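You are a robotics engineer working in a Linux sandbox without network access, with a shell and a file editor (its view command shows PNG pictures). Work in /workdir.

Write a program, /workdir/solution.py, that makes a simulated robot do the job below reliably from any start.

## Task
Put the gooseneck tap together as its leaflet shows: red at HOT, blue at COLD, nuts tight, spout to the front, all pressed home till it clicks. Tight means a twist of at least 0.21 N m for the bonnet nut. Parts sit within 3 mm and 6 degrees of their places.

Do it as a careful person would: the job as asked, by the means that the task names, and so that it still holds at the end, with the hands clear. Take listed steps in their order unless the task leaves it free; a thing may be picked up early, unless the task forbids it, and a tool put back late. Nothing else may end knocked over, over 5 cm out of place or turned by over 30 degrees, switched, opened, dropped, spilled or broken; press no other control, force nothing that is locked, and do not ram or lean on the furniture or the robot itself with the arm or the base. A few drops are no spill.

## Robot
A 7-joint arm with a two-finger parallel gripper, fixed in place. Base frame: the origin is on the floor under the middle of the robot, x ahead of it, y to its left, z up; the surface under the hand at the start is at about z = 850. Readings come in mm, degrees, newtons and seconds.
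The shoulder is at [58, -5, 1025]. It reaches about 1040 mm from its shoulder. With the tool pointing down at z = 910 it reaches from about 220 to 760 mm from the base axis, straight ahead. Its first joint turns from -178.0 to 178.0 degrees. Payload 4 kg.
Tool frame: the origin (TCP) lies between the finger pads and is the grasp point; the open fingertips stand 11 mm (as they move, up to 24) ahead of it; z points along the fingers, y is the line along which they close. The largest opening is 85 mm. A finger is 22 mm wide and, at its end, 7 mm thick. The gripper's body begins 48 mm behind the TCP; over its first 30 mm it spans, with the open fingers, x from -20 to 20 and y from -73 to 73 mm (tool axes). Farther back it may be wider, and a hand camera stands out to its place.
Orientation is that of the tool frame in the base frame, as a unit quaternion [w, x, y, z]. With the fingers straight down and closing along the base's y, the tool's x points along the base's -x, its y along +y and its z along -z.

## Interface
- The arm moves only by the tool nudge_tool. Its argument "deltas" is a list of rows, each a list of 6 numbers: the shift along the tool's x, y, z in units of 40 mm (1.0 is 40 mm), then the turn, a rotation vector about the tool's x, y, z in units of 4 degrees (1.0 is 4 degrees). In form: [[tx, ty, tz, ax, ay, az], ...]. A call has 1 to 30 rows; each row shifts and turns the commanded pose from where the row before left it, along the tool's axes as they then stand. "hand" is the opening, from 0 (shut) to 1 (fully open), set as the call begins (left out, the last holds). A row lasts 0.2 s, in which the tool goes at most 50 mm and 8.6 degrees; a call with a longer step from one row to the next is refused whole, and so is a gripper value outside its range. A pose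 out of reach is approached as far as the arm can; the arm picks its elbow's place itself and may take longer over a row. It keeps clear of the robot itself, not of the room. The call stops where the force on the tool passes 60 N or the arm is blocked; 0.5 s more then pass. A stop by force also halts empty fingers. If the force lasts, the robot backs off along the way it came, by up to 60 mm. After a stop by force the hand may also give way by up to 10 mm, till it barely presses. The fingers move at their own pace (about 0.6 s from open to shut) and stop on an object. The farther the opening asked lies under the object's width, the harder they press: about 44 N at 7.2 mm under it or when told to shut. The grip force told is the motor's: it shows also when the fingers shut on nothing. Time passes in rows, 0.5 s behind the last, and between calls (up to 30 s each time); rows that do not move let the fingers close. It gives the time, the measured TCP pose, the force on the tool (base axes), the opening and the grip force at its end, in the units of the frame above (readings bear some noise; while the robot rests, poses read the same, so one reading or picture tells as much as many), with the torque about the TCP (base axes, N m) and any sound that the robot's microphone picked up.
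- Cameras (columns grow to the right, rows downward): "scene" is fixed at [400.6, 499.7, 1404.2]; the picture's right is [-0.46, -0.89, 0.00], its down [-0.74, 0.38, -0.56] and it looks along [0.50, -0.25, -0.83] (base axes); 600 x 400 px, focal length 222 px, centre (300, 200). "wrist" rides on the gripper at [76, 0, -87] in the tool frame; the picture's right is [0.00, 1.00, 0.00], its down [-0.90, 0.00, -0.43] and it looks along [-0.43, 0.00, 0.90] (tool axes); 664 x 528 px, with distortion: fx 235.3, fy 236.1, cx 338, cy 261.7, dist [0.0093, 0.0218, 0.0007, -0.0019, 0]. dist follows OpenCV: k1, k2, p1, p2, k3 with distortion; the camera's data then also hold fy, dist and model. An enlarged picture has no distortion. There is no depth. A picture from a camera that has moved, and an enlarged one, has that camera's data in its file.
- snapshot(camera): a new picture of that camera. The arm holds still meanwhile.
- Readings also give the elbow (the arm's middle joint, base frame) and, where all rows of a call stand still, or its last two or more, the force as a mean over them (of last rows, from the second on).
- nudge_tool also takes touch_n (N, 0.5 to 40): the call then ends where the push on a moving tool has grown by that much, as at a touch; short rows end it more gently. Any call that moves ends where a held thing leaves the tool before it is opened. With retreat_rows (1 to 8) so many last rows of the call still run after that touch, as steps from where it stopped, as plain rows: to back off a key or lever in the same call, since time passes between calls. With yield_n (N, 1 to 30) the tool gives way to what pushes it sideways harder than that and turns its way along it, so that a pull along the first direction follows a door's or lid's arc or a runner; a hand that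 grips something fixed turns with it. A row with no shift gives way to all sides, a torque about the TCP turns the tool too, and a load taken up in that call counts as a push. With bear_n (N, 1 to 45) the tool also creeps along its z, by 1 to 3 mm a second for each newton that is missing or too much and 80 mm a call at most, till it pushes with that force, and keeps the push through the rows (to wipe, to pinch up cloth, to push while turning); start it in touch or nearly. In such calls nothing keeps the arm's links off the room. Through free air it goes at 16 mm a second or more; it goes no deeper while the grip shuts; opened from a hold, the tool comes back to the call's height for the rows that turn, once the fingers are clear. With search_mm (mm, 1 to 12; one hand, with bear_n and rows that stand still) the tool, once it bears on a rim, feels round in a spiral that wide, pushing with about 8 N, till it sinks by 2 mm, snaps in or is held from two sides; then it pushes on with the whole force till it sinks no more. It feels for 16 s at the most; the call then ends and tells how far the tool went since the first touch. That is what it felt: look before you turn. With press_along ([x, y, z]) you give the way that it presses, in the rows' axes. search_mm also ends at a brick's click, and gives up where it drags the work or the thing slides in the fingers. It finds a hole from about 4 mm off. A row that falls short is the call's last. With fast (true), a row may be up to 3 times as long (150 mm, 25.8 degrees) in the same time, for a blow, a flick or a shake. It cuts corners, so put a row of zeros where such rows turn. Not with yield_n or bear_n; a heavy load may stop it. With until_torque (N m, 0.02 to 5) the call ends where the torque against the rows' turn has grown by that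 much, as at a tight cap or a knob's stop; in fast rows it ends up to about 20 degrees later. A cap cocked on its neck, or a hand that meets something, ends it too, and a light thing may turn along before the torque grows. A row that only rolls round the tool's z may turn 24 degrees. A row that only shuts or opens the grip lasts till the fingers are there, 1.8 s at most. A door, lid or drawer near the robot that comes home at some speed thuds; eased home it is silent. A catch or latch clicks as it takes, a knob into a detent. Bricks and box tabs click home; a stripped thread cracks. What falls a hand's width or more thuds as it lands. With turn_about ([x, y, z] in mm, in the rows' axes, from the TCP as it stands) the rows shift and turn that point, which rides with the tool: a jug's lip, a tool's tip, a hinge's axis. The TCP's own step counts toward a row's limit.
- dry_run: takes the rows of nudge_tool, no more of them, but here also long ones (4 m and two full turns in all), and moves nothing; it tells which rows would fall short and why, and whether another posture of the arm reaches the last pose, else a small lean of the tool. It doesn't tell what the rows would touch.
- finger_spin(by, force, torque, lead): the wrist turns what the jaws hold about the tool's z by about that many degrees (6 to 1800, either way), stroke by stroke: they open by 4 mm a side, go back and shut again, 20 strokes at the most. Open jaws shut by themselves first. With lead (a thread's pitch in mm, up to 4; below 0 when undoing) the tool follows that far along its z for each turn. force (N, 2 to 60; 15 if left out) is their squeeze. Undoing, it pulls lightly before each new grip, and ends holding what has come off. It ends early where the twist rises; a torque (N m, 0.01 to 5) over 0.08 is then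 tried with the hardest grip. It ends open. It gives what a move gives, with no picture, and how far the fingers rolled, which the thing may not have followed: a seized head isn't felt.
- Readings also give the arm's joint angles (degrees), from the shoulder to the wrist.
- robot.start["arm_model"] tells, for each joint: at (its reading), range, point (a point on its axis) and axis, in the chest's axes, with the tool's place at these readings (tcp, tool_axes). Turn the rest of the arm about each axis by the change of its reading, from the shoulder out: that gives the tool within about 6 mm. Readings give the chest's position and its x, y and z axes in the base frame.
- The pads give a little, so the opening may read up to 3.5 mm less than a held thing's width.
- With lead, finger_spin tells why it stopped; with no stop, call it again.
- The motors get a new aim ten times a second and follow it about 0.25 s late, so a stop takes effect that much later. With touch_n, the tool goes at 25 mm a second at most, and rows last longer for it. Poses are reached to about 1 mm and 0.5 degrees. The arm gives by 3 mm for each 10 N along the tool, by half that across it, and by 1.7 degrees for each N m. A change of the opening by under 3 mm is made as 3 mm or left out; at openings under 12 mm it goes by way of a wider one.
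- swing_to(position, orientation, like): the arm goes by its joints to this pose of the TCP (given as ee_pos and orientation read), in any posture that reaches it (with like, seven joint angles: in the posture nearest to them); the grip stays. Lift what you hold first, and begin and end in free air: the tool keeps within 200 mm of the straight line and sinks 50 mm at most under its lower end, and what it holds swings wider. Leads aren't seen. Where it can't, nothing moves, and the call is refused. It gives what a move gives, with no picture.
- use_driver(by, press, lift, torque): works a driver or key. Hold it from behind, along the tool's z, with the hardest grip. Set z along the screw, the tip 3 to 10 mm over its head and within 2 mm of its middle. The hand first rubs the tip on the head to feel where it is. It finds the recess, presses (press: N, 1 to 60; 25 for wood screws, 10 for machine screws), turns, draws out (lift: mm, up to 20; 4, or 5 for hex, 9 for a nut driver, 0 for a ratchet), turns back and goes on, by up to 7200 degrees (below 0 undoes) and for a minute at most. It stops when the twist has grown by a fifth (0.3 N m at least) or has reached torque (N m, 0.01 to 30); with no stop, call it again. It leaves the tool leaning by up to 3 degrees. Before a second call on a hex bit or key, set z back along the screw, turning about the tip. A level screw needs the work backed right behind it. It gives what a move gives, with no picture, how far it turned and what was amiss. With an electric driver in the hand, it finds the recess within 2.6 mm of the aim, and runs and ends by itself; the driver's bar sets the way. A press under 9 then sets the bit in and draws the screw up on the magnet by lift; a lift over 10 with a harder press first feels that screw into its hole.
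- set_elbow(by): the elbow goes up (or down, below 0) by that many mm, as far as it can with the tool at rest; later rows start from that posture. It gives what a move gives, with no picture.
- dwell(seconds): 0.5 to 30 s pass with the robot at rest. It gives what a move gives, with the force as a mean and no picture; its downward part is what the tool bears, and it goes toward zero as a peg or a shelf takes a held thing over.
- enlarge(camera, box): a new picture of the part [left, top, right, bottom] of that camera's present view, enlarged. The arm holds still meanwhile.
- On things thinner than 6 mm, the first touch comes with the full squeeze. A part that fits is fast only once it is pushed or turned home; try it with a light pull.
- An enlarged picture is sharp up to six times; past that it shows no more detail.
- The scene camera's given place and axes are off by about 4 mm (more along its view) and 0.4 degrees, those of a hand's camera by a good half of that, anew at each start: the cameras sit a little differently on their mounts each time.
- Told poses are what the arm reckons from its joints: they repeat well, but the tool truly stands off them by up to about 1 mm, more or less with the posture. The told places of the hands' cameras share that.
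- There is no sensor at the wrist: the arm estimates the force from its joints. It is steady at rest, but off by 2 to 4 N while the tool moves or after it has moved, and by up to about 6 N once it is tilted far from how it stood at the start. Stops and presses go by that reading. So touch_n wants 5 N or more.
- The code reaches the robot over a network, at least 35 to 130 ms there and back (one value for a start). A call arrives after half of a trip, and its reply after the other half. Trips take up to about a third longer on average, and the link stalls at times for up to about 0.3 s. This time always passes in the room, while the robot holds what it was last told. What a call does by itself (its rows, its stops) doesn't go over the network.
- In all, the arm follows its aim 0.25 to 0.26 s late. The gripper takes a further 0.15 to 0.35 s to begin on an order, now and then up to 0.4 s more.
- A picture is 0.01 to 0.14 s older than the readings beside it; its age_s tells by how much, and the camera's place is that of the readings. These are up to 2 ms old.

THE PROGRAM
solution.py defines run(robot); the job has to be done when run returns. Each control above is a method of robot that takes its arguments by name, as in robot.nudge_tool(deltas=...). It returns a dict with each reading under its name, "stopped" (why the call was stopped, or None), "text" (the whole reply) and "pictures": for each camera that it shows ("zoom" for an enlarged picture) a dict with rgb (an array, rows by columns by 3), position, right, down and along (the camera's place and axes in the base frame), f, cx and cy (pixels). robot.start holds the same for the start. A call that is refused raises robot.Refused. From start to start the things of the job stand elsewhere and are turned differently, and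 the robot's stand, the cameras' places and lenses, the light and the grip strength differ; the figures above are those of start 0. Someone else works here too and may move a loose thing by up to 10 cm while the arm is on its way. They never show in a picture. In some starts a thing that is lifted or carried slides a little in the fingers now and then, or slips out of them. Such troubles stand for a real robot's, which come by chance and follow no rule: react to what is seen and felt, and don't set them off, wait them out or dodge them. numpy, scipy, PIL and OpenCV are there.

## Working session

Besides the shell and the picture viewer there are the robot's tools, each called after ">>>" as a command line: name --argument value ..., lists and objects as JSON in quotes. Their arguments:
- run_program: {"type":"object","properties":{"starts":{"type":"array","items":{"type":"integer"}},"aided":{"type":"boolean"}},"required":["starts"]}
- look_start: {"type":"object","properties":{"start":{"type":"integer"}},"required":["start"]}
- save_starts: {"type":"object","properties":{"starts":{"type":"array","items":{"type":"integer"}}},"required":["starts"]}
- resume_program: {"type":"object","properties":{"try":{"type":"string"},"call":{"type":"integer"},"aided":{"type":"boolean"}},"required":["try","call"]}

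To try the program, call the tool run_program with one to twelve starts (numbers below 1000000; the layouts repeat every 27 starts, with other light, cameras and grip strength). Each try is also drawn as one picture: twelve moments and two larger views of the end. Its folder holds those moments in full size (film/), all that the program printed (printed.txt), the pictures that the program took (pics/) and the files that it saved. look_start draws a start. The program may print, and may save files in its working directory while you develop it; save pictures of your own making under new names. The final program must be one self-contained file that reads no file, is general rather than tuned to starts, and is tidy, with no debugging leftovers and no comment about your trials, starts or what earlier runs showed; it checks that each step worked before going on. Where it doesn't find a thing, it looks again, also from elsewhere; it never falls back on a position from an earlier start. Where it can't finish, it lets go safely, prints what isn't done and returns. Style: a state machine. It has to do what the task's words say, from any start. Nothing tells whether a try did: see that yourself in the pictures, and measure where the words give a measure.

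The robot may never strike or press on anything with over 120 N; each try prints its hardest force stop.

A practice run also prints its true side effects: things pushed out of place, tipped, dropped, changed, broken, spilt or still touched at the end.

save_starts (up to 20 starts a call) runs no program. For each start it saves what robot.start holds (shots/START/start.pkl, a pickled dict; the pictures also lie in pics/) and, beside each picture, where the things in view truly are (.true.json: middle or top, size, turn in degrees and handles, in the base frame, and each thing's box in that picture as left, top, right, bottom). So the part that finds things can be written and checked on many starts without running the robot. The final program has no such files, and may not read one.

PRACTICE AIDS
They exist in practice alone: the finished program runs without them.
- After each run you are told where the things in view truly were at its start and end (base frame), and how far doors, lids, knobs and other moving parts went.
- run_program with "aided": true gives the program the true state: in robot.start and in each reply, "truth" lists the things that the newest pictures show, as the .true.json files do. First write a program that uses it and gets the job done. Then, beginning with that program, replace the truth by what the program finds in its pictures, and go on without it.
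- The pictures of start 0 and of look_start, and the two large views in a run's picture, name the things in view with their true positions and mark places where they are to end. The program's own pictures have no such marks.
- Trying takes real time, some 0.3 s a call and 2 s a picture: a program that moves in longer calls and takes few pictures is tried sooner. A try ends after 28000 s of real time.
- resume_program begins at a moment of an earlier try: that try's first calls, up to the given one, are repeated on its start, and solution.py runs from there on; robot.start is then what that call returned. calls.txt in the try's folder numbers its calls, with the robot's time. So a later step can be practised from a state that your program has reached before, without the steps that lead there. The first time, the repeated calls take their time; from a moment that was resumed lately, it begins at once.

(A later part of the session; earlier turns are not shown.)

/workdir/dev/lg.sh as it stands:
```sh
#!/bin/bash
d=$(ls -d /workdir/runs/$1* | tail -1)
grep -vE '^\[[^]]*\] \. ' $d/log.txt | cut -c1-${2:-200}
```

>>> run_program --starts '[33,35,36,37,38,39,40,42,43,44]'

```text
start 33: the program ran to its end; ended at 1056 s after 423 calls; force stops 0; side effects: none; picture: runs/025_start33/film.png
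truly, at the start (base frame, mm): tap body middle [614.0, 138.0, 885.0], turned -93.0 degrees; hot cartridge middle [438.0, 125.0, 881.0], turned -117.0 degrees; bell cover middle [666.0, 488.0, 877.0], turned -111.0 degrees; cold cartridge middle [520.0, 212.0, 881.0], turned 101.0 degrees; bell cover middle [593.0, 527.0, 877.0], turned 137.0 degrees; drain pull rod middle [529.0, 521.0, 894.0], turned -93.0 degrees; bonnet nut middle [560.0, 374.0, 862.0], turned -93.0 degrees; cross handle middle [502.0, -44.0, 867.0], turned 137.0 degrees; hot button middle [653.0, -205.0, 864.0], turned 84.0 degrees; bonnet nut middle [544.0, 449.0, 862.0], turned -180.0 degrees; cross handle middle [550.0, -216.0, 867.0], turned 63.0 degrees; cold button middle [611.0, -68.0, 862.0], turned 5.0 degrees; gooseneck spout middle [625.0, -149.0, 924.0], turned -3.0 degrees; tap trim tray middle [546.0, -160.0, 863.0], turned -93.0 degrees
truly, at the end (base frame, mm): tap body middle [614.0, 138.0, 885.0], turned -93.0 degrees; bell cover middle [611.0, 87.0, 914.0], turned -167.0 degrees; bell cover middle [617.0, 189.0, 914.0], turned 153.0 degrees; drain pull rod middle [635.0, 139.0, 931.0], turned -94.0 degrees; cross handle middle [617.0, 189.0, 952.0], turned 178.0 degrees; hot button middle [616.0, 189.0, 966.0], turned -172.0 degrees; cross handle middle [611.0, 87.0, 952.0], turned -3.0 degrees; cold button middle [611.0, 87.0, 966.0], turned 38.0 degrees; gooseneck spout middle [582.0, 140.0, 962.0], turned -93.0 degrees; gooseneck tap leaflet middle [815.0, 140.0, 983.0], turned -90.0 degrees; tap trim tray middle [546.0, -160.0, 863.0], turned -93.0 degrees; nail lamp middle [1000.0, 135.0, 903.0], turned -90.0 degrees
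truly, parts that move: saturday lid of the weekly pill box turns from 0 (shut) to 120 (open) degrees: -0 at the start, -0 to -0 on the way, -0 at the end; friday lid of the weekly pill box turns from 0 (shut) to 120 (open) degrees: -0 at the start, -0 to -0 on the way, -0 at the end; uv sanitizer start button slides from 0 (shut) to 3 (open) mm: -0 at the start, -0 to -0 on the way, -0 at the end
The tap is put together.

start 35: the program ran to its end; ended at 1267 s after 506 calls; force stops 0; side effects: none; picture: runs/025_start35/film.png
truly, at the start (base frame, mm): tap body middle [558.0, 200.0, 885.0], turned -67.0 degrees; hot cartridge middle [390.0, 296.0, 881.0], turned -90.0 degrees; bell cover middle [582.0, 446.0, 877.0], turned -91.0 degrees; cold cartridge middle [361.0, 457.0, 881.0], turned -62.0 degrees; bell cover middle [571.0, 596.0, 877.0], turned -53.0 degrees; bonnet nut middle [501.0, 459.0, 862.0], turned -56.0 degrees; cross handle middle [589.0, 50.0, 867.0], turned -91.0 degrees; bonnet nut middle [506.0, 517.0, 862.0], turned -91.0 degrees; cross handle middle [503.0, -90.0, 867.0], turned -46.0 degrees; cold button middle [441.0, 13.0, 862.0], turned -4.0 degrees; gooseneck spout middle [578.0, -44.0, 924.0], turned 0.0 degrees; tap parts tray middle [506.0, 522.0, 864.0], turned -91.0 degrees
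truly, at the end (base frame, mm): tap body middle [558.0, 200.0, 885.0], turned -66.0 degrees; bell cover middle [538.0, 247.0, 914.0], turned -68.0 degrees; bell cover middle [578.0, 153.0, 914.0], turned 44.0 degrees; cross handle middle [578.0, 153.0, 952.0], turned -157.0 degrees; hot button middle [538.0, 247.0, 966.0], turned 129.0 degrees; cross handle middle [538.0, 247.0, 952.0], turned 114.0 degrees; cold button middle [578.0, 153.0, 966.0], turned 1.0 degrees; gooseneck spout middle [528.0, 188.0, 962.0], turned -67.0 degrees; gooseneck tap leaflet middle [765.0, 240.0, 983.0], turned -90.0 degrees; tap trim tray middle [500.0, -60.0, 863.0], turned -90.0 degrees
truly, parts that move: uv sanitizer lid turns from 0 (shut) to 105 (open) degrees: -0 at the start, -0 to -0 on the way, -0 at the end; toothbrush button slides from 0 (shut) to 3 (open) mm: -0 at the start, -0 to -0 on the way, -0 at the end; monday lid of the weekly pill box turns from 0 (shut) to 120 (open) degrees: -0 at the start, -0 to -0 on the way, -0 at the end; sunday lid of the weekly pill box turns from 0 (shut) to 120 (open) degrees: -0 at the start, -0 to -0 on the way, -0 at the end
!! SETBACK SET_DOWN bell cover the arm was stopped on its way
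The tap is put together.

start 36: the program ran to its end; ended at 1098 s after 443 calls; force stops 0; side effects: none; picture: runs/025_start36/film.png
truly, at the start (base frame, mm): tap body middle [548.0, -49.0, 885.0], turned 1.0 degrees; hot cartridge middle [470.0, 109.0, 881.0], turned 88.0 degrees; bell cover middle [595.0, 407.0, 877.0], turned 61.0 degrees; cold cartridge middle [409.0, 336.0, 881.0], turned -180.0 degrees; bell cover middle [644.0, 241.0, 877.0], turned 178.0 degrees; drain pull rod middle [521.0, 385.0, 894.0], turned -93.0 degrees; bonnet nut middle [553.0, 238.0, 862.0], turned -93.0 degrees; cross handle middle [530.0, -188.0, 867.0], turned 34.0 degrees; hot button middle [535.0, -340.0, 862.0], turned 104.0 degrees; bonnet nut middle [546.0, 320.0, 862.0], turned 143.0 degrees; cross handle middle [461.0, -306.0, 867.0], turned 24.0 degrees; cold button middle [462.0, -243.0, 862.0], turned 10.0 degrees; gooseneck spout middle [634.0, -243.0, 924.0], turned -3.0 degrees; tap trim tray middle [555.0, -255.0, 863.0], turned -93.0 degrees
truly, at the end (base frame, mm): tap body middle [549.0, -49.0, 885.0], turned 1.0 degrees; bell cover middle [600.0, -48.0, 914.0], turned 57.0 degrees; bell cover middle [498.0, -50.0, 914.0], turned 173.0 degrees; drain pull rod middle [547.0, -29.0, 931.0], turned -90.0 degrees; cross handle middle [600.0, -49.0, 952.0], turned 1.0 degrees; hot button middle [498.0, -50.0, 966.0], turned 15.0 degrees; cross handle middle [498.0, -50.0, 952.0], turned 1.0 degrees; cold button middle [600.0, -49.0, 966.0], turned -131.0 degrees; gooseneck spout middle [549.0, -81.0, 962.0], turned 0.0 degrees; gooseneck tap leaflet middle [815.0, 40.0, 983.0], turned -90.0 degrees; tap trim tray middle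 [555.0, -255.0, 863.0], turned -93.0 degrees; tap parts tray middle [557.0, 313.0, 864.0], turned -93.0 degrees
truly, parts that move: saturday lid of the weekly pill box turns from 0 (shut) to 120 (open) degrees: -0 at the start, -0 to -0 on the way, -0 at the end; friday lid of the weekly pill box turns from 0 (shut) to 120 (open) degrees: -0 at the start, -0 to -0 on the way, -0 at the end; uv sanitizer start button slides from 0 (shut) to 3 (open) mm: -0 at the start, -0 to -0 on the way, -0 at the end
!! SETBACK PICK bell cover the bell cover is not where it was
The tap is put together.

start 37: the program ran to its end; ended at 1233 s after 524 calls; force stops 0; side effects: none; picture: runs/025_start37/film.png
truly, at the start (base frame, mm): tap body middle [654.0, 146.0, 885.0], turned -57.0 degrees; hot cartridge middle [519.0, 106.0, 881.0], turned 165.0 degrees; bell cover middle [660.0, 357.0, 877.0], turned -167.0 degrees; cold cartridge middle [517.0, 323.0, 886.0], turned 134.0 degrees; bell cover middle [695.0, 430.0, 877.0], turned -144.0 degrees; drain pull rod middle [562.0, 512.0, 894.0], turned -87.0 degrees; bonnet nut middle [591.0, 345.0, 862.0], turned -161.0 degrees; cross handle middle [591.0, -249.0, 867.0], turned 151.0 degrees; hot button middle [590.0, -78.0, 862.0], turned -158.0 degrees; bonnet nut middle [604.0, 439.0, 862.0], turned -87.0 degrees; cross handle middle [514.0, -197.0, 867.0], turned -87.0 degrees; cold button middle [609.0, -166.0, 862.0], turned -16.0 degrees; gooseneck spout middle [677.0, -152.0, 924.0], turned -12.0 degrees; tap parts tray middle [604.0, 444.0, 864.0], turned -87.0 degrees
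truly, at the end (base frame, mm): tap body middle [654.0, 146.0, 885.0], turned -57.0 degrees; bell cover middle [627.0, 189.0, 914.0], turned -153.0 degrees; bell cover middle [681.0, 103.0, 914.0], turned 70.0 degrees; drain pull rod middle [671.0, 159.0, 931.0], turned -93.0 degrees; cross handle middle [682.0, 103.0, 953.0], turned -57.0 degrees; hot button middle [626.0, 189.0, 967.0], turned 162.0 degrees; cross handle middle [626.0, 189.0, 952.0], turned -148.0 degrees; cold button middle [682.0, 103.0, 967.0], turned 89.0 degrees; gooseneck spout middle [626.0, 129.0, 962.0], turned -58.0 degrees; tap trim tray middle [598.0, -151.0, 863.0], turned -102.0 degrees; gooseneck tap leaflet middle [865.0, 140.0, 983.0], turned -90.0 degrees
truly, parts that move: saturday lid of the weekly pill box turns from 0 (shut) to 120 (open) degrees: -0 at the start, -0 to -0 on the way, -0 at the end; thursday lid of the weekly pill box turns from 0 (shut) to 120 (open) degrees: -0 at the start, -0 to -0 on the way, -0 at the end; uv sanitizer start button slides from 0 (shut) to 3 (open) mm: -0 at the start, -0 to -0 on the way, -0 at the end
!! SETBACK INSERT cold cartridge the arm was stopped on its way
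!! SETBACK PICK cross handle the cross handle has slipped out
!! SETBACK PRESS cold button there is no way to the place
!! SETBACK PRESS cold button there is no way to the place
The tap is put together.

start 38: the program ran to its end; ended at 1009 s after 413 calls; force stops 0; side effects: none; picture: runs/025_start38/film.png
truly, at the start (base frame, mm): tap body middle [529.0, 3.0, 885.0], turned -5.0 degrees; hot cartridge middle [437.0, 270.0, 886.0], turned 75.0 degrees; bell cover middle [460.0, 395.0, 877.0], turned 108.0 degrees; cold cartridge middle [490.0, 236.0, 886.0], turned 41.0 degrees; bell cover middle [601.0, 434.0, 877.0], turned 115.0 degrees; drain pull rod middle [512.0, 421.0, 894.0], turned -91.0 degrees; bonnet nut middle [549.0, 275.0, 862.0], turned -91.0 degrees; cross handle middle [555.0, -317.0, 867.0], turned -117.0 degrees; hot button middle [545.0, -204.0, 862.0], turned -66.0 degrees; bonnet nut middle [549.0, 366.0, 862.0], turned 8.0 degrees; cross handle middle [469.0, -228.0, 867.0], turned -53.0 degrees; cold button middle [615.0, -352.0, 862.0], turned 82.0 degrees; gooseneck spout middle [634.0, -260.0, 924.0], turned -8.0 degrees; tap parts tray middle [551.0, 350.0, 864.0], turned -91.0 degrees
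truly, at the end (base frame, mm): tap body middle [529.0, 3.0, 885.0], turned -5.0 degrees; bell cover middle [478.0, 8.0, 914.0], turned 68.0 degrees; bell cover middle [580.0, -2.0, 914.0], turned 108.0 degrees; drain pull rod middle [531.0, 25.0, 931.0], turned -95.0 degrees; cross handle middle [580.0, -1.0, 952.0], turned -95.0 degrees; hot button middle [478.0, 8.0, 966.0], turned -1.0 degrees; cross handle middle [478.0, 8.0, 952.0], turned -95.0 degrees; cold button middle [580.0, -1.0, 966.0], turned 113.0 degrees; gooseneck spout middle [526.0, -29.0, 962.0], turned -7.0 degrees; gooseneck tap leaflet middle [815.0, 40.0, 983.0], turned -90.0 degrees; tap parts tray middle [551.0, 350.0, 864.0], turned -91.0 degrees
truly, parts that move: saturday lid of the weekly pill box turns from 0 (shut) to 120 (open) degrees: -0 at the start, -0 to -0 on the way, -0 at the end; friday lid of the weekly pill box turns from 0 (shut) to 120 (open) degrees: -0 at the start, -0 to -0 on the way, -0 at the end
The tap is put together.

start 39: the program ran to its end; ended at 988 s after 422 calls; force stops 0; side effects: none; picture: runs/025_start39/film.png
truly, at the start (base frame, mm): tap body middle [550.0, 78.0, 885.0], turned 61.0 degrees; hot cartridge middle [389.0, 41.0, 881.0], turned -80.0 degrees; bell cover middle [591.0, 287.0, 877.0], turned 23.0 degrees; cold cartridge middle [394.0, 268.0, 886.0], turned -169.0 degrees; bell cover middle [579.0, 388.0, 877.0], turned -152.0 degrees; drain pull rod middle [459.0, 417.0, 894.0], turned -92.0 degrees; bonnet nut middle [494.0, 283.0, 862.0], turned -132.0 degrees; cross handle middle [414.0, -278.0, 867.0], turned 15.0 degrees; hot button middle [496.0, -175.0, 862.0], turned -62.0 degrees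; bonnet nut middle [488.0, 353.0, 862.0], turned -138.0 degrees; cross handle middle [486.0, -399.0, 867.0], turned 160.0 degrees; cold button middle [393.0, -388.0, 862.0], turned -143.0 degrees; gooseneck spout middle [584.0, -276.0, 924.0], turned 0.0 degrees
truly, at the end (base frame, mm): tap body middle [550.0, 78.0, 885.0], turned 61.0 degrees; bell cover middle [525.0, 33.0, 914.0], turned 30.0 degrees; bell cover middle [575.0, 123.0, 914.0], turned -145.0 degrees; drain pull rod middle [531.0, 87.0, 931.0], turned -82.0 degrees; cross handle middle [526.0, 33.0, 952.0], turned 62.0 degrees; hot button middle [525.0, 33.0, 966.0], turned -19.0 degrees; cross handle middle [574.0, 123.0, 952.0], turned -118.0 degrees; cold button middle [574.0, 123.0, 966.0], turned -173.0 degrees; gooseneck spout middle [578.0, 62.0, 962.0], turned 61.0 degrees; gooseneck tap leaflet middle [765.0, 40.0, 983.0], turned -90.0 degrees; tap parts tray middle [495.0, 345.0, 864.0], turned -92.0 degrees
truly, parts that move: saturday lid of the weekly pill box turns from 0 (shut) to 120 (open) degrees: -0 at the start, -0 to -0 on the way, -0 at the end; friday lid of the weekly pill box turns from 0 (shut) to 120 (open) degrees: -0 at the start, -0 to -0 on the way, -0 at the end; uv sanitizer start button slides from 0 (shut) to 3 (open) mm: -0 at the start, -0 to -0 on the way, -0 at the end
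The tap is put together.

start 40: the program ran to its end; ended at 2219 s after 758 calls; force stops 0; side effects: none; picture: runs/025_start40/film.png
truly, at the start (base frame, mm): tap body middle [507.0, 109.0, 885.0], turned -101.0 degrees; hot cartridge middle [338.0, 63.0, 881.0], turned -142.0 degrees; bell cover middle [533.0, 321.0, 877.0], turned -89.0 degrees; cold cartridge middle [317.0, 127.0, 881.0], turned -107.0 degrees; bell cover middle [519.0, 453.0, 877.0], turned -176.0 degrees; drain pull rod middle [413.0, 463.0, 894.0], turned -89.0 degrees; bonnet nut middle [465.0, 316.0, 862.0], turned -73.0 degrees; cross handle middle [398.0, -282.0, 867.0], turned -18.0 degrees; hot button middle [448.0, -209.0, 862.0], turned -58.0 degrees; bonnet nut middle [454.0, 389.0, 862.0], turned -89.0 degrees; cross handle middle [355.0, -163.0, 867.0], turned -2.0 degrees; cold button middle [487.0, -279.0, 862.0], turned -148.0 degrees; gooseneck spout middle [533.0, -177.0, 924.0], turned 0.0 degrees; tap parts tray middle [454.0, 394.0, 864.0], turned -89.0 degrees
truly, at the end (base frame, mm): tap body middle [507.0, 109.0, 885.0], turned -101.0 degrees; bell cover middle [517.0, 159.0, 914.0], turned -63.0 degrees; bell cover middle [497.0, 58.0, 914.0], turned -13.0 degrees; drain pull rod middle [529.0, 106.0, 931.0], turned -82.0 degrees; cross handle middle [497.0, 59.0, 952.0], turned -11.0 degrees; hot button middle [517.0, 159.0, 966.0], turned -68.0 degrees; cross handle middle [517.0, 159.0, 952.0], turned 79.0 degrees; cold button middle [497.0, 59.0, 966.0], turned -124.0 degrees; gooseneck spout middle [475.0, 115.0, 962.0], turned -101.0 degrees; gooseneck tap leaflet middle [715.0, 90.0, 983.0], turned -90.0 degrees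; tap parts tray middle [454.0, 394.0, 864.0], turned -89.0 degrees; nail lamp middle [900.0, 85.0, 903.0], turned -90.0 degrees; tap trim tray middle [455.0, -192.0, 863.0], turned -90.0 degrees
truly, parts that move: saturday lid of the weekly pill box turns from 0 (shut) to 120 (open) degrees: -0 at the start, -0 to -0 on the way, -0 at the end; friday lid of the weekly pill box turns from 0 (shut) to 120 (open) degrees: -0 at the start, -0 to -0 on the way, -0 at the end; thursday lid of the weekly pill box turns from 0 (shut) to 120 (open) degrees: -0 at the start, -0 to -0 on the way, -0 at the end
!! SETBACK INSERT bonnet nut the arm was stopped on its way
!! SETBACK PICK bonnet nut the bonnet nut is not where it was
!! SETBACK INSERT bell cover the arm was stopped on its way
!! SETBACK LOCATE bell cover the bell cover is not to be found
!! SETBACK LOCATE bell cover the bell cover is not to be found
!! SETBACK PICK bell cover the bell cover is not where it was
!! SETBACK PICK bell cover the bell cover is not where it was
!! SETBACK PICK bell cover the bell cover is not where it was
The tap is put together.

start 42: the program ran to its end; ended at 1746 s after 664 calls; force stops 0; side effects: none; picture: runs/025_start42/film.png
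truly, at the start (base frame, mm): tap body middle [480.0, 162.0, 885.0], turned 17.0 degrees; hot cartridge middle [444.0, 272.0, 881.0], turned -15.0 degrees; bell cover middle [562.0, 353.0, 877.0], turned -166.0 degrees; cold cartridge middle [389.0, 435.0, 886.0], turned 96.0 degrees; bell cover middle [415.0, 541.0, 877.0], turned 59.0 degrees; drain pull rod middle [469.0, 524.0, 894.0], turned -96.0 degrees; bonnet nut middle [486.0, 387.0, 862.0], turned 147.0 degrees; cross handle middle [558.0, -83.0, 867.0], turned 131.0 degrees; hot button middle [400.0, -22.0, 857.0], turned -47.0 degrees; bonnet nut middle [499.0, 445.0, 862.0], turned -96.0 degrees; cross handle middle [494.0, -237.0, 867.0], turned -96.0 degrees; cold button middle [447.0, -58.0, 866.0], turned 124.0 degrees; gooseneck spout middle [577.0, -186.0, 924.0], turned -6.0 degrees
truly, at the end (base frame, mm): tap body middle [480.0, 162.0, 885.0], turned 16.0 degrees; bell cover middle [431.0, 147.0, 914.0], turned -114.0 degrees; bell cover middle [529.0, 177.0, 914.0], turned 92.0 degrees; drain pull rod middle [473.0, 181.0, 931.0], turned -92.0 degrees; cross handle middle [529.0, 176.0, 952.0], turned 16.0 degrees; hot button middle [431.0, 147.0, 966.0], turned -86.0 degrees; cross handle middle [431.0, 147.0, 952.0], turned -164.0 degrees; cold button middle [447.0, -58.0, 866.0], turned 124.0 degrees; gooseneck spout middle [488.0, 131.0, 962.0], turned 15.0 degrees; gooseneck tap leaflet middle [760.0, 159.0, 983.0], turned -90.0 degrees; tap parts tray middle [500.0, 450.0, 864.0], turned -96.0 degrees
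truly, parts that move: saturday lid of the weekly pill box turns from 0 (shut) to 120 (open) degrees: -0 at the start, -0 to -0 on the way, -0 at the end; friday lid of the weekly pill box turns from 0 (shut) to 120 (open) degrees: -0 at the start, -0 to -0 on the way, -0 at the end; uv sanitizer start button slides from 0 (shut) to 3 (open) mm: -0 at the start, -0 to -0 on the way, -0 at the end
!! SETBACK INSERT cross handle the arm was stopped on its way
!! SETBACK INSERT cross handle the arm was stopped on its way
!! SETBACK LOCATE cold button the cold button is not to be found
!! SETBACK LOCATE cold button there is no place to look from
!! SETBACK LOCATE cold button there is no place to look from
!! SETBACK LOCATE cold button there is no place to look from
!! SETBACK LOCATE cold button there is no place to look from
!! SETBACK LOCATE cold button there is no place to look from
!! SETBACK LOCATE cold button there is no place to look from
!! SETBACK LOCATE cold button there is no place to look from
!! SETBACK LOCATE cold button there is no place to look from
!! SETBACK LOCATE cold button there is no place to look from
!! SETBACK LOCATE cold button there is no place to look from
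Stopped, because there is no place to look from. Not done: cold button.

start 43: the program ran to its end; ended at 990 s after 420 calls; force stops 0; side effects: none; picture: runs/025_start43/film.png
truly, at the start (base frame, mm): tap body middle [567.0, 64.0, 885.0], turned 102.0 degrees; hot cartridge middle [406.0, 193.0, 881.0], turned 60.0 degrees; bell cover middle [578.0, 315.0, 877.0], turned -90.0 degrees; cold cartridge middle [393.0, 352.0, 886.0], turned 112.0 degrees; bell cover middle [512.0, 458.0, 877.0], turned 30.0 degrees; drain pull rod middle [461.0, 460.0, 894.0], turned -90.0 degrees; bonnet nut middle [495.0, 326.0, 862.0], turned 134.0 degrees; cross handle middle [428.0, -165.0, 867.0], turned -33.0 degrees; bonnet nut middle [500.0, 385.0, 862.0], turned -90.0 degrees; cross handle middle [475.0, -299.0, 867.0], turned -21.0 degrees; cold button middle [585.0, -273.0, 862.0], turned 54.0 degrees; gooseneck spout middle [578.0, -194.0, 924.0], turned 0.0 degrees; tap trim tray middle [500.0, -210.0, 863.0], turned -90.0 degrees
truly, at the end (base frame, mm): tap body middle [567.0, 64.0, 885.0], turned 102.0 degrees; bell cover middle [579.0, 14.0, 914.0], turned -115.0 degrees; bell cover middle [557.0, 114.0, 914.0], turned 24.0 degrees; drain pull rod middle [547.0, 60.0, 931.0], turned -94.0 degrees; cross handle middle [578.0, 14.0, 952.0], turned -78.0 degrees; hot button middle [578.0, 14.0, 966.0], turned 167.0 degrees; cross handle middle [556.0, 114.0, 952.0], turned 13.0 degrees; cold button middle [556.0, 114.0, 966.0], turned 47.0 degrees; gooseneck spout middle [599.0, 71.0, 962.0], turned 103.0 degrees; gooseneck tap leaflet middle [765.0, 90.0, 983.0], turned -90.0 degrees; tap parts tray middle [500.0, 390.0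, 864.0], turned -90.0 degrees
truly, parts that move: saturday lid of the weekly pill box turns from 0 (shut) to 120 (open) degrees: -0 at the start, -0 to -0 on the way, -0 at the end; friday lid of the weekly pill box turns from 0 (shut) to 120 (open) degrees: -0 at the start, -0 to -0 on the way, -0 at the end; thursday lid of the weekly pill box turns from 0 (shut) to 120 (open) degrees: -0 at the start, -0 to -0 on the way, -0 at the end; uv sanitizer lid turns from 0 (shut) to 105 (open) degrees: -0 at the start, -0 to -0 on the way, -0 at the end; uv sanitizer start button slides from 0 (shut) to 3 (open) mm: -0 at the start, -0 to -0 on the way, -0 at the end
!! SETBACK PICK cross handle the cross handle has slipped out
The tap is put together.

start 44: the program ran to its end; ended at 938 s after 391 calls; force stops 0; side effects: none; picture: runs/025_start44/film.png
truly, at the start (base frame, mm): tap body middle [460.0, 36.0, 885.0], turned -163.0 degrees; hot cartridge middle [336.0, 183.0, 881.0], turned 155.0 degrees; bell cover middle [522.0, 448.0, 877.0], turned 45.0 degrees; cold cartridge middle [385.0, 146.0, 881.0], turned -63.0 degrees; bell cover middle [375.0, 439.0, 877.0], turned 36.0 degrees; drain pull rod middle [434.0, 423.0, 894.0], turned -94.0 degrees; bonnet nut middle [468.0, 294.0, 862.0], turned 29.0 degrees; cross handle middle [456.0, -355.0, 867.0], turned 33.0 degrees; hot button middle [326.0, -175.0, 866.0], turned 137.0 degrees; bonnet nut middle [460.0, 379.0, 862.0], turned 92.0 degrees; cross handle middle [401.0, -258.0, 867.0], turned -96.0 degrees; cold button middle [525.0, -141.0, 862.0], turned -112.0 degrees; gooseneck spout middle [528.0, -244.0, 924.0], turned 0.0 degrees; tap parts tray middle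 [468.0, 350.0, 864.0], turned -94.0 degrees; saturday lid of the weekly pill box middle [582.0, 535.0, 874.0], turned to -0.0 degrees (shut 0.0, open 120.0); friday lid of the weekly pill box middle [582.0, 567.0, 874.0], turned to -0.0 degrees (shut 0.0, open 120.0)
truly, at the end (base frame, mm): tap body middle [460.0, 36.0, 885.0], turned -164.0 degrees; bell cover middle [411.0, 21.0, 914.0], turned 43.0 degrees; bell cover middle [510.0, 50.0, 914.0], turned 34.0 degrees; drain pull rod middle [466.0, 16.0, 931.0], turned -92.0 degrees; cross handle middle [411.0, 21.0, 952.0], turned 16.0 degrees; hot button middle [509.0, 50.0, 966.0], turned -135.0 degrees; cross handle middle [509.0, 50.0, 952.0], turned -164.0 degrees; cold button middle [411.0, 21.0, 966.0], turned -96.0 degrees; gooseneck spout middle [450.0, 67.0, 962.0], turned -163.0 degrees; gooseneck tap leaflet middle [715.0, 40.0, 983.0], turned -90.0 degrees; tap trim tray middle [450.0, -260.0, 863.0], turned -90.0 degrees
truly, parts that move: saturday lid of the weekly pill box turns from 0 (shut) to 120 (open) degrees: -0 at the start, -0 to -0 on the way, -0 at the end; friday lid of the weekly pill box turns from 0 (shut) to 120 (open) degrees: -0 at the start, -0 to -0 on the way, -0 at the end; thursday lid of the weekly pill box turns from 0 (shut) to 120 (open) degrees: -0 at the start, -0 to -0 on the way, -0 at the end
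The tap is put together.
```

```bash
cd /workdir; dev/lg.sh 025_start42 190 | grep -n 'button' | grep -v '== ' | head -40; tail -30 runs/025_start42/log.txt | cut -c1-200
```

```text
13:[31 563s] find cold button [(-0.04, ([770., -426., 857.]), 51), (-0.11, ([771., -482., 857.]), 51), (-0.11, ([769., -413., 858.]), 51)]
14:[31 577s] find hot button [(0.51, ([400., -22., 861.]), 180), (0.42, ([400., -22., 857.]), 0), (0.4, ([400., -21., 859.]), 90)]
237:[466 2159s] confirm hot button 0.66 [400.1 -21.9 862.] 0.0 180.0 | truth off [0.1 0.1 5.] yaw -47.0 tilt 0
240:[470 2171s] still hot button 0.56 [0. -0.75 0.] [-0.11 -0.8 -0.06] 0.0
245:[483 2201s] confirm hot button 0.78 [445.4 -259.3 863.6] 63.5 89.9 | truth off [45.4 -237.3 6.6] yaw -47.0 tilt 0
248:[487 2210s] still hot button 0.81 [0. 0. 0.] [0.04 -0.29 0.] -0.01
253:[500 2240s] confirm hot button 0.73 [450. -260.6 862.2] 0.0 0.0 | truth off [50. -238.6 5.2] yaw -47.0 tilt 0
256:[504 2249s] still hot button 0.78 [-0.75 0. 0.] [-0.43 -0.13 0.01] -0.0
269:[540 2330s] find cold button [(-0.04, ([770., -424., 857.]), 51), (-0.08, ([771., -413., 857.]), 51), (-0.08, ([771., -375., 856.]), 51)]
270:[540 2330s] !! SETBACK LOCATE cold button the cold button is not to be found
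277:[551 2379s] !! SETBACK LOCATE cold button there is no place to look from
280:[556 2402s] !! SETBACK LOCATE cold button there is no place to look from
282:[575 2435s] find cold button []
288:[586 2481s] !! SETBACK LOCATE cold button there is no place to look from
291:[589 2503s] !! SETBACK LOCATE cold button there is no place to look from
294:[594 2527s] !! SETBACK LOCATE cold button there is no place to look from
296:[613 2560s] find cold button []
302:[622 2603s] !! SETBACK LOCATE cold button there is no place to look from
305:[625 2625s] !! SETBACK LOCATE cold button there is no place to look from
308:[630 2652s] !! SETBACK LOCATE cold button there is no place to look from
310:[649 2681s] find cold button []
316:[660 2729s] !! SETBACK LOCATE cold button there is no place to look from
319:[663 2754s] !! SETBACK LOCATE cold button there is no place to look from
[647 2674s] . picture [493. 441. 865.] 205 from [406. 352. 1209.]
[648 2675s] . nudge_ {deltas: 4} p=[357.9 468.4 1122.8] yaw=-270 tilt=0.1 F=[1.1 0.2 -2.1] M=[-0.11 0.18 -0.04] w=25.2/0.1 q=[63 36 16 42 -9 103 -143] 
[649 2675s] . picture [493. 570. 865.] 205 from [357. 394. 1208.]
[649 2681s] find cold button []
[649 2681s] == CHECK cold button
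[650 2687s] . nudge_ {deltas: 11} p=[510.1 214.1 1065.2] yaw=90 tilt=0.1 F=[0.2 -0.3 -2.] M=[-0.14 -0.2 -0.24] w=25.2/0.1 q=[36 26 19 69 -8 86 -109] 
[651 2688s] . picture [504. 169. 935.] 80 from [509. 139. 1150.]
[652 2693s] . nudge_ {deltas: 30} p=[497.9 222.8 1066.1] yaw=-60 tilt=14.9 F=[0.1 1.5 -1.6] M=[-0.24 -0.12 -0.23] w=25.2/0.0 q=[22 28 -24 71 25 88 74] 
[653 2696s] . nudge_ {deltas: 12} p=[494.3 225.7 1065.3] yaw=10 tilt=20.1 F=[0.1 2.5 -1.9] M=[-0.29 -0.23 -0.34] w=25.2/0.1 q=[0 16 -42 92 23 60 142] 
[654 2696s] . picture [504. 169. 935.] 80 from [396. 210. 1120.]
[654 2702s] confirm tap body 0.57 [484.2 145.7 939.6] 16.4 0.0 | truth off [4.2 -15.3 54.6] yaw 16.0 tilt 0
[654 2702s] check again 0.0 [0.1 0.01 -1.31]
[655 2706s] . set_el {by: 200} p=[494.3 225.6 1065.3] yaw=10 tilt=20.1 F=[-0.1 1.6 -2.4] M=[-0.16 -0.21 -0.1] w=25.2/0.1 q=[16 13 -20 93 15 58 149] ['out of reach, approached as far as the arm can: ro
[656 2708s] . nudge_ {deltas: 16} p=[524.4 183.2 1066.] yaw=-90 tilt=20.0 F=[1.6 1.9 -1.9] M=[-0.44 0.06 -0.26] w=25.2/0.0 q=[32 34 1 60 17 97 59] 
[657 2709s] . picture [504. 169. 935.] 80 from [526. 282. 1120.]
[658 2713s] . nudge_ {deltas: 30} p=[548.8 206.1 1066.] yaw=-230 tilt=20.2 F=[1.1 -0.1 -1.1] M=[-0.06 0.22 -0.05] w=25.2/0.0 q=[22 38 23 53 -30 103 -56] 
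[659 2714s] . nudge_ {deltas: 2} p=[548.7 206.1 1066.2] yaw=-230 tilt=20.2 F=[1.1 0. -1.1] M=[-0.08 0.21 -0.05] w=25.2/0.1 q=[22 38 23 53 -30 103 -56] 
[660 2715s] . picture [504. 169. 935.] 80 from [612. 130. 1120.]
[660 2718s] check 0.0 [0.1 0.04 -1.53] 0.4 0.0 False False
[660 2718s] == LOCATE cold button
[660 2729s] !! SETBACK LOCATE cold button there is no place to look from
[660 2729s] == RECOVER cold button
[661 2738s] . nudge_ {deltas: 2} p=[548.7 206.1 1066.1] yaw=-230 tilt=20.2 F=[1.1 -0.1 -1.1] M=[-0.06 0.2 -0.05] w=25.2/0.0 q=[22 38 23 53 -30 103 -56] 
[662 2739s] . nudge_ {deltas: 2, hand: 0.3} p=[548.7 206.1 1066.1] yaw=-230 tilt=20.2 F=[1.2 -0.1 -1.1] M=[-0.06 0.23 -0.05] w=25.2/0.0 q=[22 38 23 53 -30 103 -56] 
[663 2740s] . nudge_ {deltas: 2} p=[548.7 206.1 1066.1] yaw=-230 tilt=20.2 F=[1.2 -0.1 -1.1] M=[-0.05 0.21 -0.05] w=25.2/0.1 q=[22 38 23 53 -30 103 -56] 
[663 2740s] == LOCATE cold button
[663 2754s] !! SETBACK LOCATE cold button there is no place to look from
[663 2754s] == GIVE_UP cold button
[664 2762s] . nudge_ {deltas: 2} p=[548.7 206.1 1066.1] yaw=-230 tilt=20.2 F=[1.2 -0.1 -1.] M=[-0.06 0.21 -0.05] w=25.2/0.1 q=[22 38 23 53 -30 103 -56] 
[664 2762s] finished
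```

View /workdir/runs/025_start42/film.png

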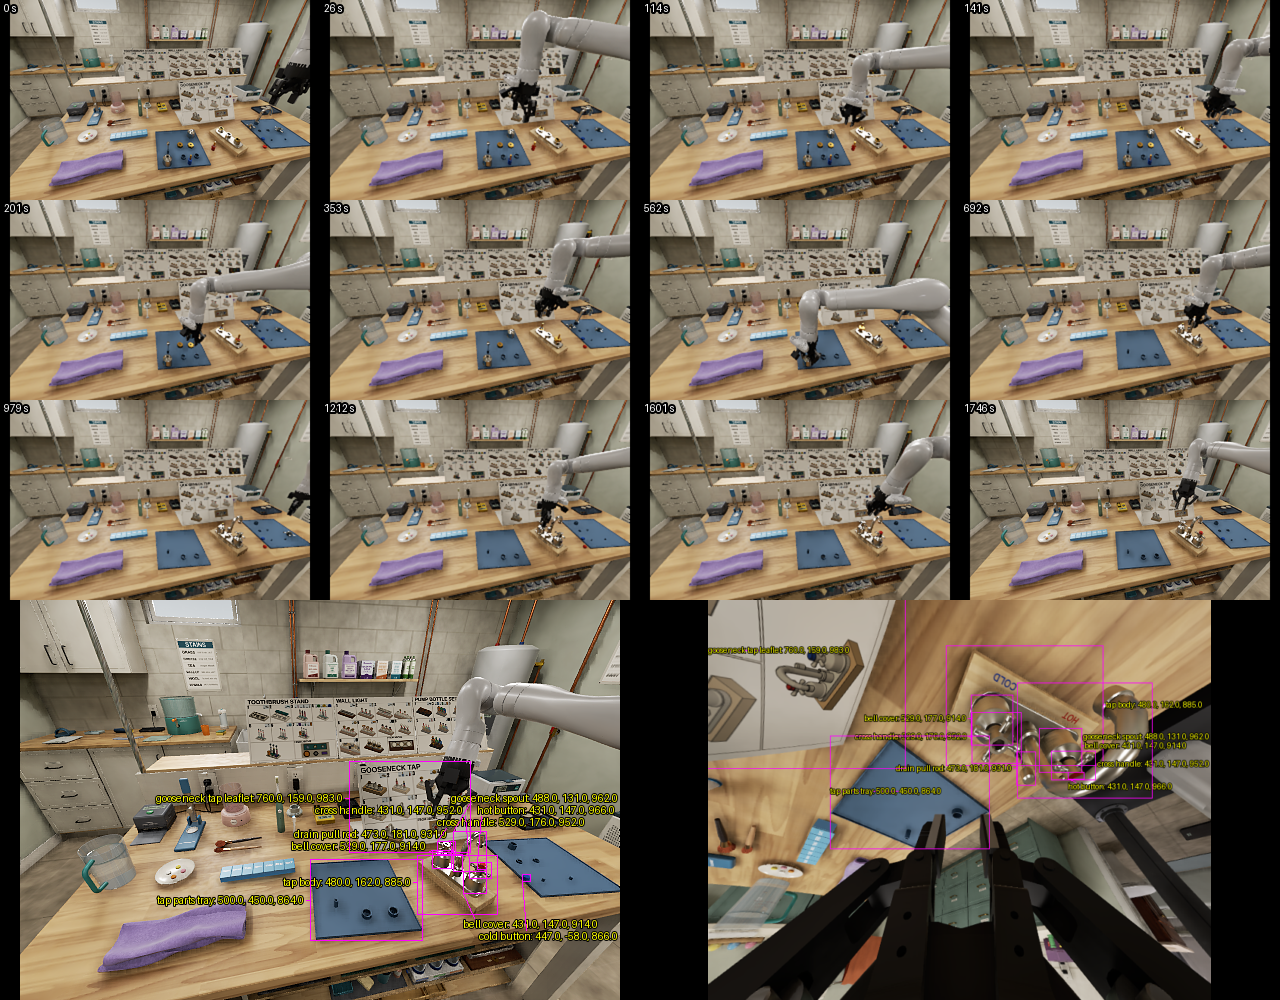

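```bash
cd /workdir; cat src/c_vision.py; cat dev/off.py; cat dev/show.py; grep picture runs/025_start42/log.txt | sed -n '1,8p'; grep -E '^\[5(2[4-9]|3[0-9]|40) .*picture' runs/025_start42/log.txt
```

```text
# ---------------------------------------------------------------------------------------------
# Vision: edges of a shape are matched with edges in pictures
# ---------------------------------------------------------------------------------------------

def told_pose(picture):
    axes = np.array([picture["right"], picture["down"], picture["along"]]).T
    return Pose(picture["position"], Rotation.from_matrix(axes).as_matrix())


class View:
    """An undistorted picture with the pose of its camera. `screens` are the hand and its load, as (shape, pose)."""

    def __init__(self, picture, camera, screens=()):
        self.rgb, self.f = picture["rgb"], picture["f"]
        self.centre = np.array([picture["cx"], picture["cy"]])
        self.size = np.array(self.rgb.shape[1::-1])
        self.camera, self.screens = camera, list(screens)
        self.image = np.sqrt(self.rgb.astype(np.float32) * 255)
        self.smooth = cv2.GaussianBlur(self.image, (0, 0), 1.0)
        self.fields = {}

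    def project(self, points):
        q = self.camera.local(points)
        return self.centre + self.f * q[..., :2] / np.maximum(q[..., 2:], 1)

    def on_level(self, pixels, z):
        """Where the rays through these pixels meet the height z."""
        flat = (np.asarray(pixels, float) - self.centre) / self.f
        rays = np.concatenate([flat, np.ones_like(flat[..., :1])], -1) @ self.camera.R.T
        return self.camera.p + rays * (z - self.camera.p[2]) / np.minimum(rays[..., 2:], -1e-3)

    def inside(self, pixels, margin=4):
        u, v = pixels[..., 0], pixels[..., 1]
        return (u > margin) & (v > margin) & (u < self.size[0] - 1 - margin) & (v < self.size[1] - 1 - margin)

    def pixels_per_mm(self, point):
        return self.f / max(self.camera.local(point)[2], 1)

    @staticmethod
    def sample(image, pixels):
        flat = pixels.reshape(-1, 2).astype(np.float32)
        padded = np.pad(flat, ((0, 1024 - len(flat) % 1024), (0, 0))).reshape(-1, 1024, 2)
        values = cv2.remap(image, padded, None, cv2.INTER_LINEAR, borderMode=cv2.BORDER_REPLICATE)
        return values.reshape(padded.size // 2, -1)[:len(flat)].reshape(pixels.shape[:-1] + image.shape[2:])

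    def field(self, blur):
        """The doubled direction of the edges at each pixel, near unit length on a clear edge."""
        blur = 2 ** (round(2 * np.log2(max(blur, 0.7))) / 2)
        if blur not in self.fields:
            image = cv2.GaussianBlur(self.image, (0, 0), blur)
            gx, gy = (cv2.Sobel(image, cv2.CV_32F, *d) * (blur + 0.7) / 8 for d in ((1, 0), (0, 1)))
            xx, yy, xy = (gx * gx).sum(2), (gy * gy).sum(2), (gx * gy).sum(2)
            self.fields[blur] = (np.dstack([xx - yy, 2 * xy]) / (xx + yy + 60)[..., None]).astype(np.float32)
        return self.fields[blur]

    def paints(self):
        """For each paint, how much each pixel looks like it, from 0 to 1."""
        r, g, b = np.log(cv2.GaussianBlur(self.rgb.astype(np.float32), (0, 0), 1.0) + 8).transpose(2, 0, 1)
        return {"red": np.clip((r - g - 0.65 - np.maximum(g - b - 0.3, 0)) / 0.3, 0, 1),
                "blue": np.clip((b - g - 0.22) / 0.12, 0, 1),
                "metal": np.clip((r - b + 0.1) / 0.15, 0, 1)}

    def paint_near(self, paint):
        if paint not in self.fields:
            self.fields[paint] = cv2.dilate(self.paints[paint], np.ones((int(self.f / 40) + 1,) * 2, np.uint8))
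        return self.fields[paint]

    def directions(self, points, tangents):
        pixels = self.project(points)
        return pixels, unit(self.project(points + 0.1 * tangents) - pixels)

    def shows(self, points, things):
        """Which points lie in the picture, hidden neither by the hand nor by `things`; they are on the first of these."""
        seen = self.inside(self.project(points))
        rays = unit(self.camera.p - points)
        steps = np.r_[np.arange(0.8, 12, 1.2), np.arange(12, 50, 2.5), np.arange(50, 150, 5)]
        samples = points[:, None] + rays[:, None] * steps[:, None]
        for shape, pose in things + [s for s in self.screens if s[0] is not things[0][0]]:
            near = seen[:, None] & (norm(samples - pose @ shape.middle) < shape.radius + 1)
            near &= steps < norm(self.camera.p - points)[:, None] - 30
            if near.any():
                seen[np.nonzero(near)[0][shape.contains(pose.local(samples[near]))]] = False
        return seen

    def visible_edges(self, shape, pose, others=()):
        """Points and tangents, in the shape's own frame, of the edges that this view shows."""
        points, tangents = shape.edges(pose.local(self.camera.p))
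        seen = self.shows(pose @ points, [(shape, pose), *others])
        return points[seen], tangents[seen]

    def support(self, points, tangents, shifts, blur):
        """For each shift and each of these edge points: how much the picture has such an edge, and whether it is in it."""
        along = self.directions(points + shifts.mean(0), tangents)[1]
        x, y, z = (np.add.outer(a, b, dtype=np.float32)
                   for a, b in zip((shifts @ self.camera.R).T, self.camera.local(points).T))
        z = self.f / np.maximum(z, 1)
        pixels = np.dstack([x * z + float(self.centre[0]), y * z + float(self.centre[1])])
        found = self.sample(self.field(blur * self.pixels_per_mm(points.mean(0) + shifts.mean(0))), pixels)
        support = found[..., 0] * (along[:, 1] ** 2 - along[:, 0] ** 2) - found[..., 1] * 2 * along.prod(1)
        inside = self.inside(pixels)
        return support * inside, inside

    def nearest_edges(self, points, tangents, reach):
        """Searches across each edge; gives the pixels found, the normals and the edges' weights."""
        pixels, along = self.directions(points, tangents)
        normals = np.c_[-along[:, 1], along[:, 0]]
        steps = np.arange(-reach - 1.5, reach + 1.6, 0.5)
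        across = pixels[:, None] + steps[:, None] * normals[:, None]
        profile = sum(self.sample(self.smooth, across + d * along[:, None]) for d in (-1.5, 0, 1.5)) / 3
        slope, steps = norm(profile[:, 2:] - profile[:, :-2]), steps[2:-2]
        before, here, after = slope[:, :-2], slope[:, 1:-1], slope[:, 2:]
        merit = np.where((here >= before) & (here > after), np.sqrt(here) / (1 + (steps / reach) ** 2), 0)
        best = np.arange(len(points)), merit.argmax(1)
        bend = np.minimum(before[best] - 2 * here[best] + after[best], -1e-6)
        offset = steps[best[1]] + np.clip(0.25 * (before[best] - after[best]) / bend, -0.5, 0.5)
        weight = np.clip((here[best] - 2) / 6, 0, 1) * (merit[best] > 0) * self.inside(pixels)
        return pixels + offset[:, None] * normals, normals, weight


def match(shape, pose, views, shifts, blur, others=(), limit=None):
    """How well the shape fits the views at each shift: about 0 by chance, toward 1 where it is."""
    total, count = np.zeros(len(shifts)), np.zeros(len(shifts))
    for view in views:
        points, tangents = view.visible_edges(shape, pose, others)
        stride = len(points) // limit + 1 if limit else 1
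        if len(points):
            support, inside = view.support(pose @ points[::stride], tangents[::stride] @ pose.R.T, shifts, blur)
            total, count = total + support.sum(1), count + inside.sum(1)
    return total / np.maximum(count, max(0.6 * count.max(), 15))


def quality(shape, pose, views, others=()):
    """How well the shape fits the views just there. Its edges have to fit in all directions, which
    keeps a mere straight line from passing for a long part."""
    total, count = np.zeros(6), np.zeros(6)
    for view in views:
        points, tangents = view.visible_edges(shape, pose, others)
        if len(points):
            points, tangents = pose @ points, tangents @ pose.R.T
            shares = (tangents @ level(np.arange(0, 180, 30)).T) ** 4
            total += view.support(points, tangents, np.zeros((1, 3)), 0.2)[0][0] @ shares
            count += shares.sum(0)
    return min(total.sum() / max(count.sum(), 30), 0.15 + (total / np.maximum(count, 2)).min())


def paint_share(shape, pose, views, others=()):
    """How much of the shape's painted faces has the expected colour in the views; 1 is as much as can be asked."""
    if not shape.paint:
        return 1.
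    values, surface = [], pose @ np.vstack([s.surface(3) for s in shape.solids if s.paint == shape.paint])
    for view in views:
        points = surface[view.shows(surface, [(shape, pose), *others])]
        values += list(view.sample(view.paints[shape.paint], view.project(points)))
    # Glossy faces mirror what is around them, so that only some of them show their own colour.
    return np.mean(values or [0]) / {"red": 0.5, "blue": 0.3, "metal": 0.2}[shape.paint]


def refine(shape, pose, views, spread, others=(), reaches=(1.5, 1, 0.6, 0.4), expected=None, axes=np.eye(3)):
    """Fits the pose to the edges near it. `spread` tells how far it may be from the `expected`
    pose: three lengths along and three angles about the `axes`."""
    expected = expected or pose
    prior = np.kron(np.eye(2), axes.T) / np.array(spread, float)[:, None]
    for reach in reaches:
        rows, errors = [], []
        for view in views:
            points, tangents = view.visible_edges(shape, pose, others)
            if len(points) < 5:
                continue
            points, scale = pose @ points, view.pixels_per_mm(pose @ shape.middle)
            found, normals, weight = view.nearest_edges(points, tangents @ pose.R.T, max(reach * scale, 1.5))
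            pixels = view.project(points)
            slopes = np.stack([((view.project(points + 0.01 * e) - pixels) * normals).sum(1) for e in np.eye(3)], 1)
            slopes *= 100 / scale
            weight = np.sqrt(weight * min(1, 40 / len(points))) / np.hypot(0.1, 0.5 / scale)
            rows.append(np.c_[slopes, np.radians(np.cross(points - pose.p, slopes)), weight])
            errors.append(((found - pixels) * normals).sum(1) / scale)
        if not rows:
            break
        rows, errors, step = np.vstack(rows), np.concatenate(errors), np.zeros(6)
        away = prior @ np.r_[expected.p - pose.p, rotvec(expected.R @ pose.R.T)]
        for width in (0.7 * reach, 0.4 * reach, 0.3 * reach, 0.3 * reach):
            weight = rows[:, 6] / np.hypot(1, (errors - rows[:, :6] @ step) / width)
            step = np.linalg.lstsq(np.vstack([rows[:, :6] * weight[:, None], prior]),
                                   np.r_[errors * weight, away], rcond=None)[0]
        pose = pose.turned(rot(step[3:])).shifted(step[:3])
    return pose


def search(shape, guesses, views, radius, step, others=(), keep=1):
    """The best horizontal shifts of the guessed poses within a radius, as (score, pose)."""
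    shifts, found = disc(radius, step), []
    for guess in guesses:
        scores = match(shape, guess, views, shifts, 0.45 * step, others, limit=150)
        found.append((scores.max(), guess.shifted(shifts[scores.argmax()])))
    return sorted(found, key=lambda f: -f[0])[:keep]


def outline_from_above(shape, pose, limit):
    """Some of the edges that show from straight above, as points and tangents."""
    points, tangents = shape.edges(pose.local(pose @ shape.middle + 350 * UP))
    above = points[:, None] + np.arange(0.8, 60, 1.2)[:, None] * pose.R[2]
    seen = np.nonzero(~shape.contains(above).any(1))[0]
    seen = seen[np.linspace(0, len(seen) - 1, min(limit, len(seen))).astype(int)]
    return pose @ points[seen], tangents[seen] @ pose.R.T


def scan(shape, guesses, views, places, step, count):
    """The `count` likeliest of the guessed poses when moved to any of the places, well apart from each other."""
    found = []
    for guess in guesses:
        points, tangents = outline_from_above(shape, guess, 36 + int(shape.radius / 2))
        total, seen = np.zeros(len(places)), np.zeros(len(places))
        for view in views if len(points) else ():
            pixels = view.project(guess @ shape.middle + places)
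            inside = view.inside(pixels, 10)
            seen += inside
            if shape.paint in ("red", "blue"):
                inside[inside] = view.sample(view.paint_near(shape.paint), pixels[inside]) > 0.5
            tiles = (places[:, :2] // 120) @ (1, 100)
            for tile in np.unique(tiles[inside]):
                chosen = inside & (tiles == tile)
                total[chosen] += view.support(points, tangents, places[chosen], 0.5 * step)[0].mean(1)
        scores = total / (seen + 0.4)
        found += [(scores[i], guess.shifted(places[i])) for i in np.argsort(-scores)[:40 * count] if scores[i] > 0.1]
    best = []
    for _, pose in sorted(found, key=lambda f: -f[0]):
        if len(best) < count and all(norm(pose @ shape.middle - other @ shape.middle) > max(8, shape.radius / 4)
                                     or angle_between(pose.axis, other.axis) > 40 for other in best):
            best.append(pose)
    return best
"""offline job from a saved state"""
from base import *
import types
src=open('/workdir/dev/tail.py').read()
exec(src[src.index('def _state(job)'):src.index('_next = Job.next')])
def offline(run,step):
    d=rundir(run); s=pickle.load(open(f'{d}/state_{step}.pkl','rb')); st=int(d.split('start')[-1].split('_')[0])
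    start=pickle.load(open(f'/workdir/shots/{st%27}/start.pkl','rb')); start['arm_model']=s['model']; start.setdefault('stopped',None); start.setdefault('text','')
    job=Job(types.SimpleNamespace(start=start,Refused=KeyError)); _restore(job,s); job.next(); return job
def place_arm(job,q,w):
    a=job.arm; a.joints=np.array(q,float); a.tool=a.aim=a.kinematics.forward(a.joints)[0]; a.opening=w
from base import *
V=Views(sys.argv[1]); ns=[int(a) for a in sys.argv[2:]]
sheet([V[n].rgb[...,::-1] for n in ns],min(len(ns),4 if len(ns)>9 else 3),'/workdir/dev/m1.png',400 if len(ns)>9 else 500,txt=ns)
[4 9s] . picture [520. -330. 865.] 205 from [465. -288. 1211.]
[6 11s] . picture [520. -201. 865.] 205 from [520. -202. 1210.]
[8 13s] . picture [520. -73. 865.] 205 from [520. -73. 1210.]
[10 15s] . picture [520. 56. 865.] 205 from [520. 55. 1210.]
[12 17s] . picture [520. 184. 865.] 205 from [519. 184. 1211.]
[14 19s] . picture [520. 313. 865.] 205 from [519. 312. 1211.]
[16 21s] . picture [520. 441. 865.] 205 from [482. 415. 1210.]
[18 24s] . picture [520. 570. 865.] 205 from [427. 482. 1210.]
[525 2303s] . picture [493. 570. 865.] 205 from [418. 492. 1208.]
[528 2306s] . picture [493. 441. 865.] 205 from [476. 425. 1208.]
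[530 2308s] . picture [493. 313. 865.] 205 from [495. 312. 1209.]
[532 2310s] . picture [493. 184. 865.] 205 from [495. 183. 1209.]
[534 2312s] . picture [493. 56. 865.] 205 from [495. 53. 1209.]
[536 2314s] . picture [493. -73. 865.] 205 from [495. -75. 1208.]
[538 2316s] . picture [493. -201. 865.] 205 from [495. -203. 1208.]
[540 2318s] . picture [493. -330. 865.] 205 from [457. -301. 1208.]
```

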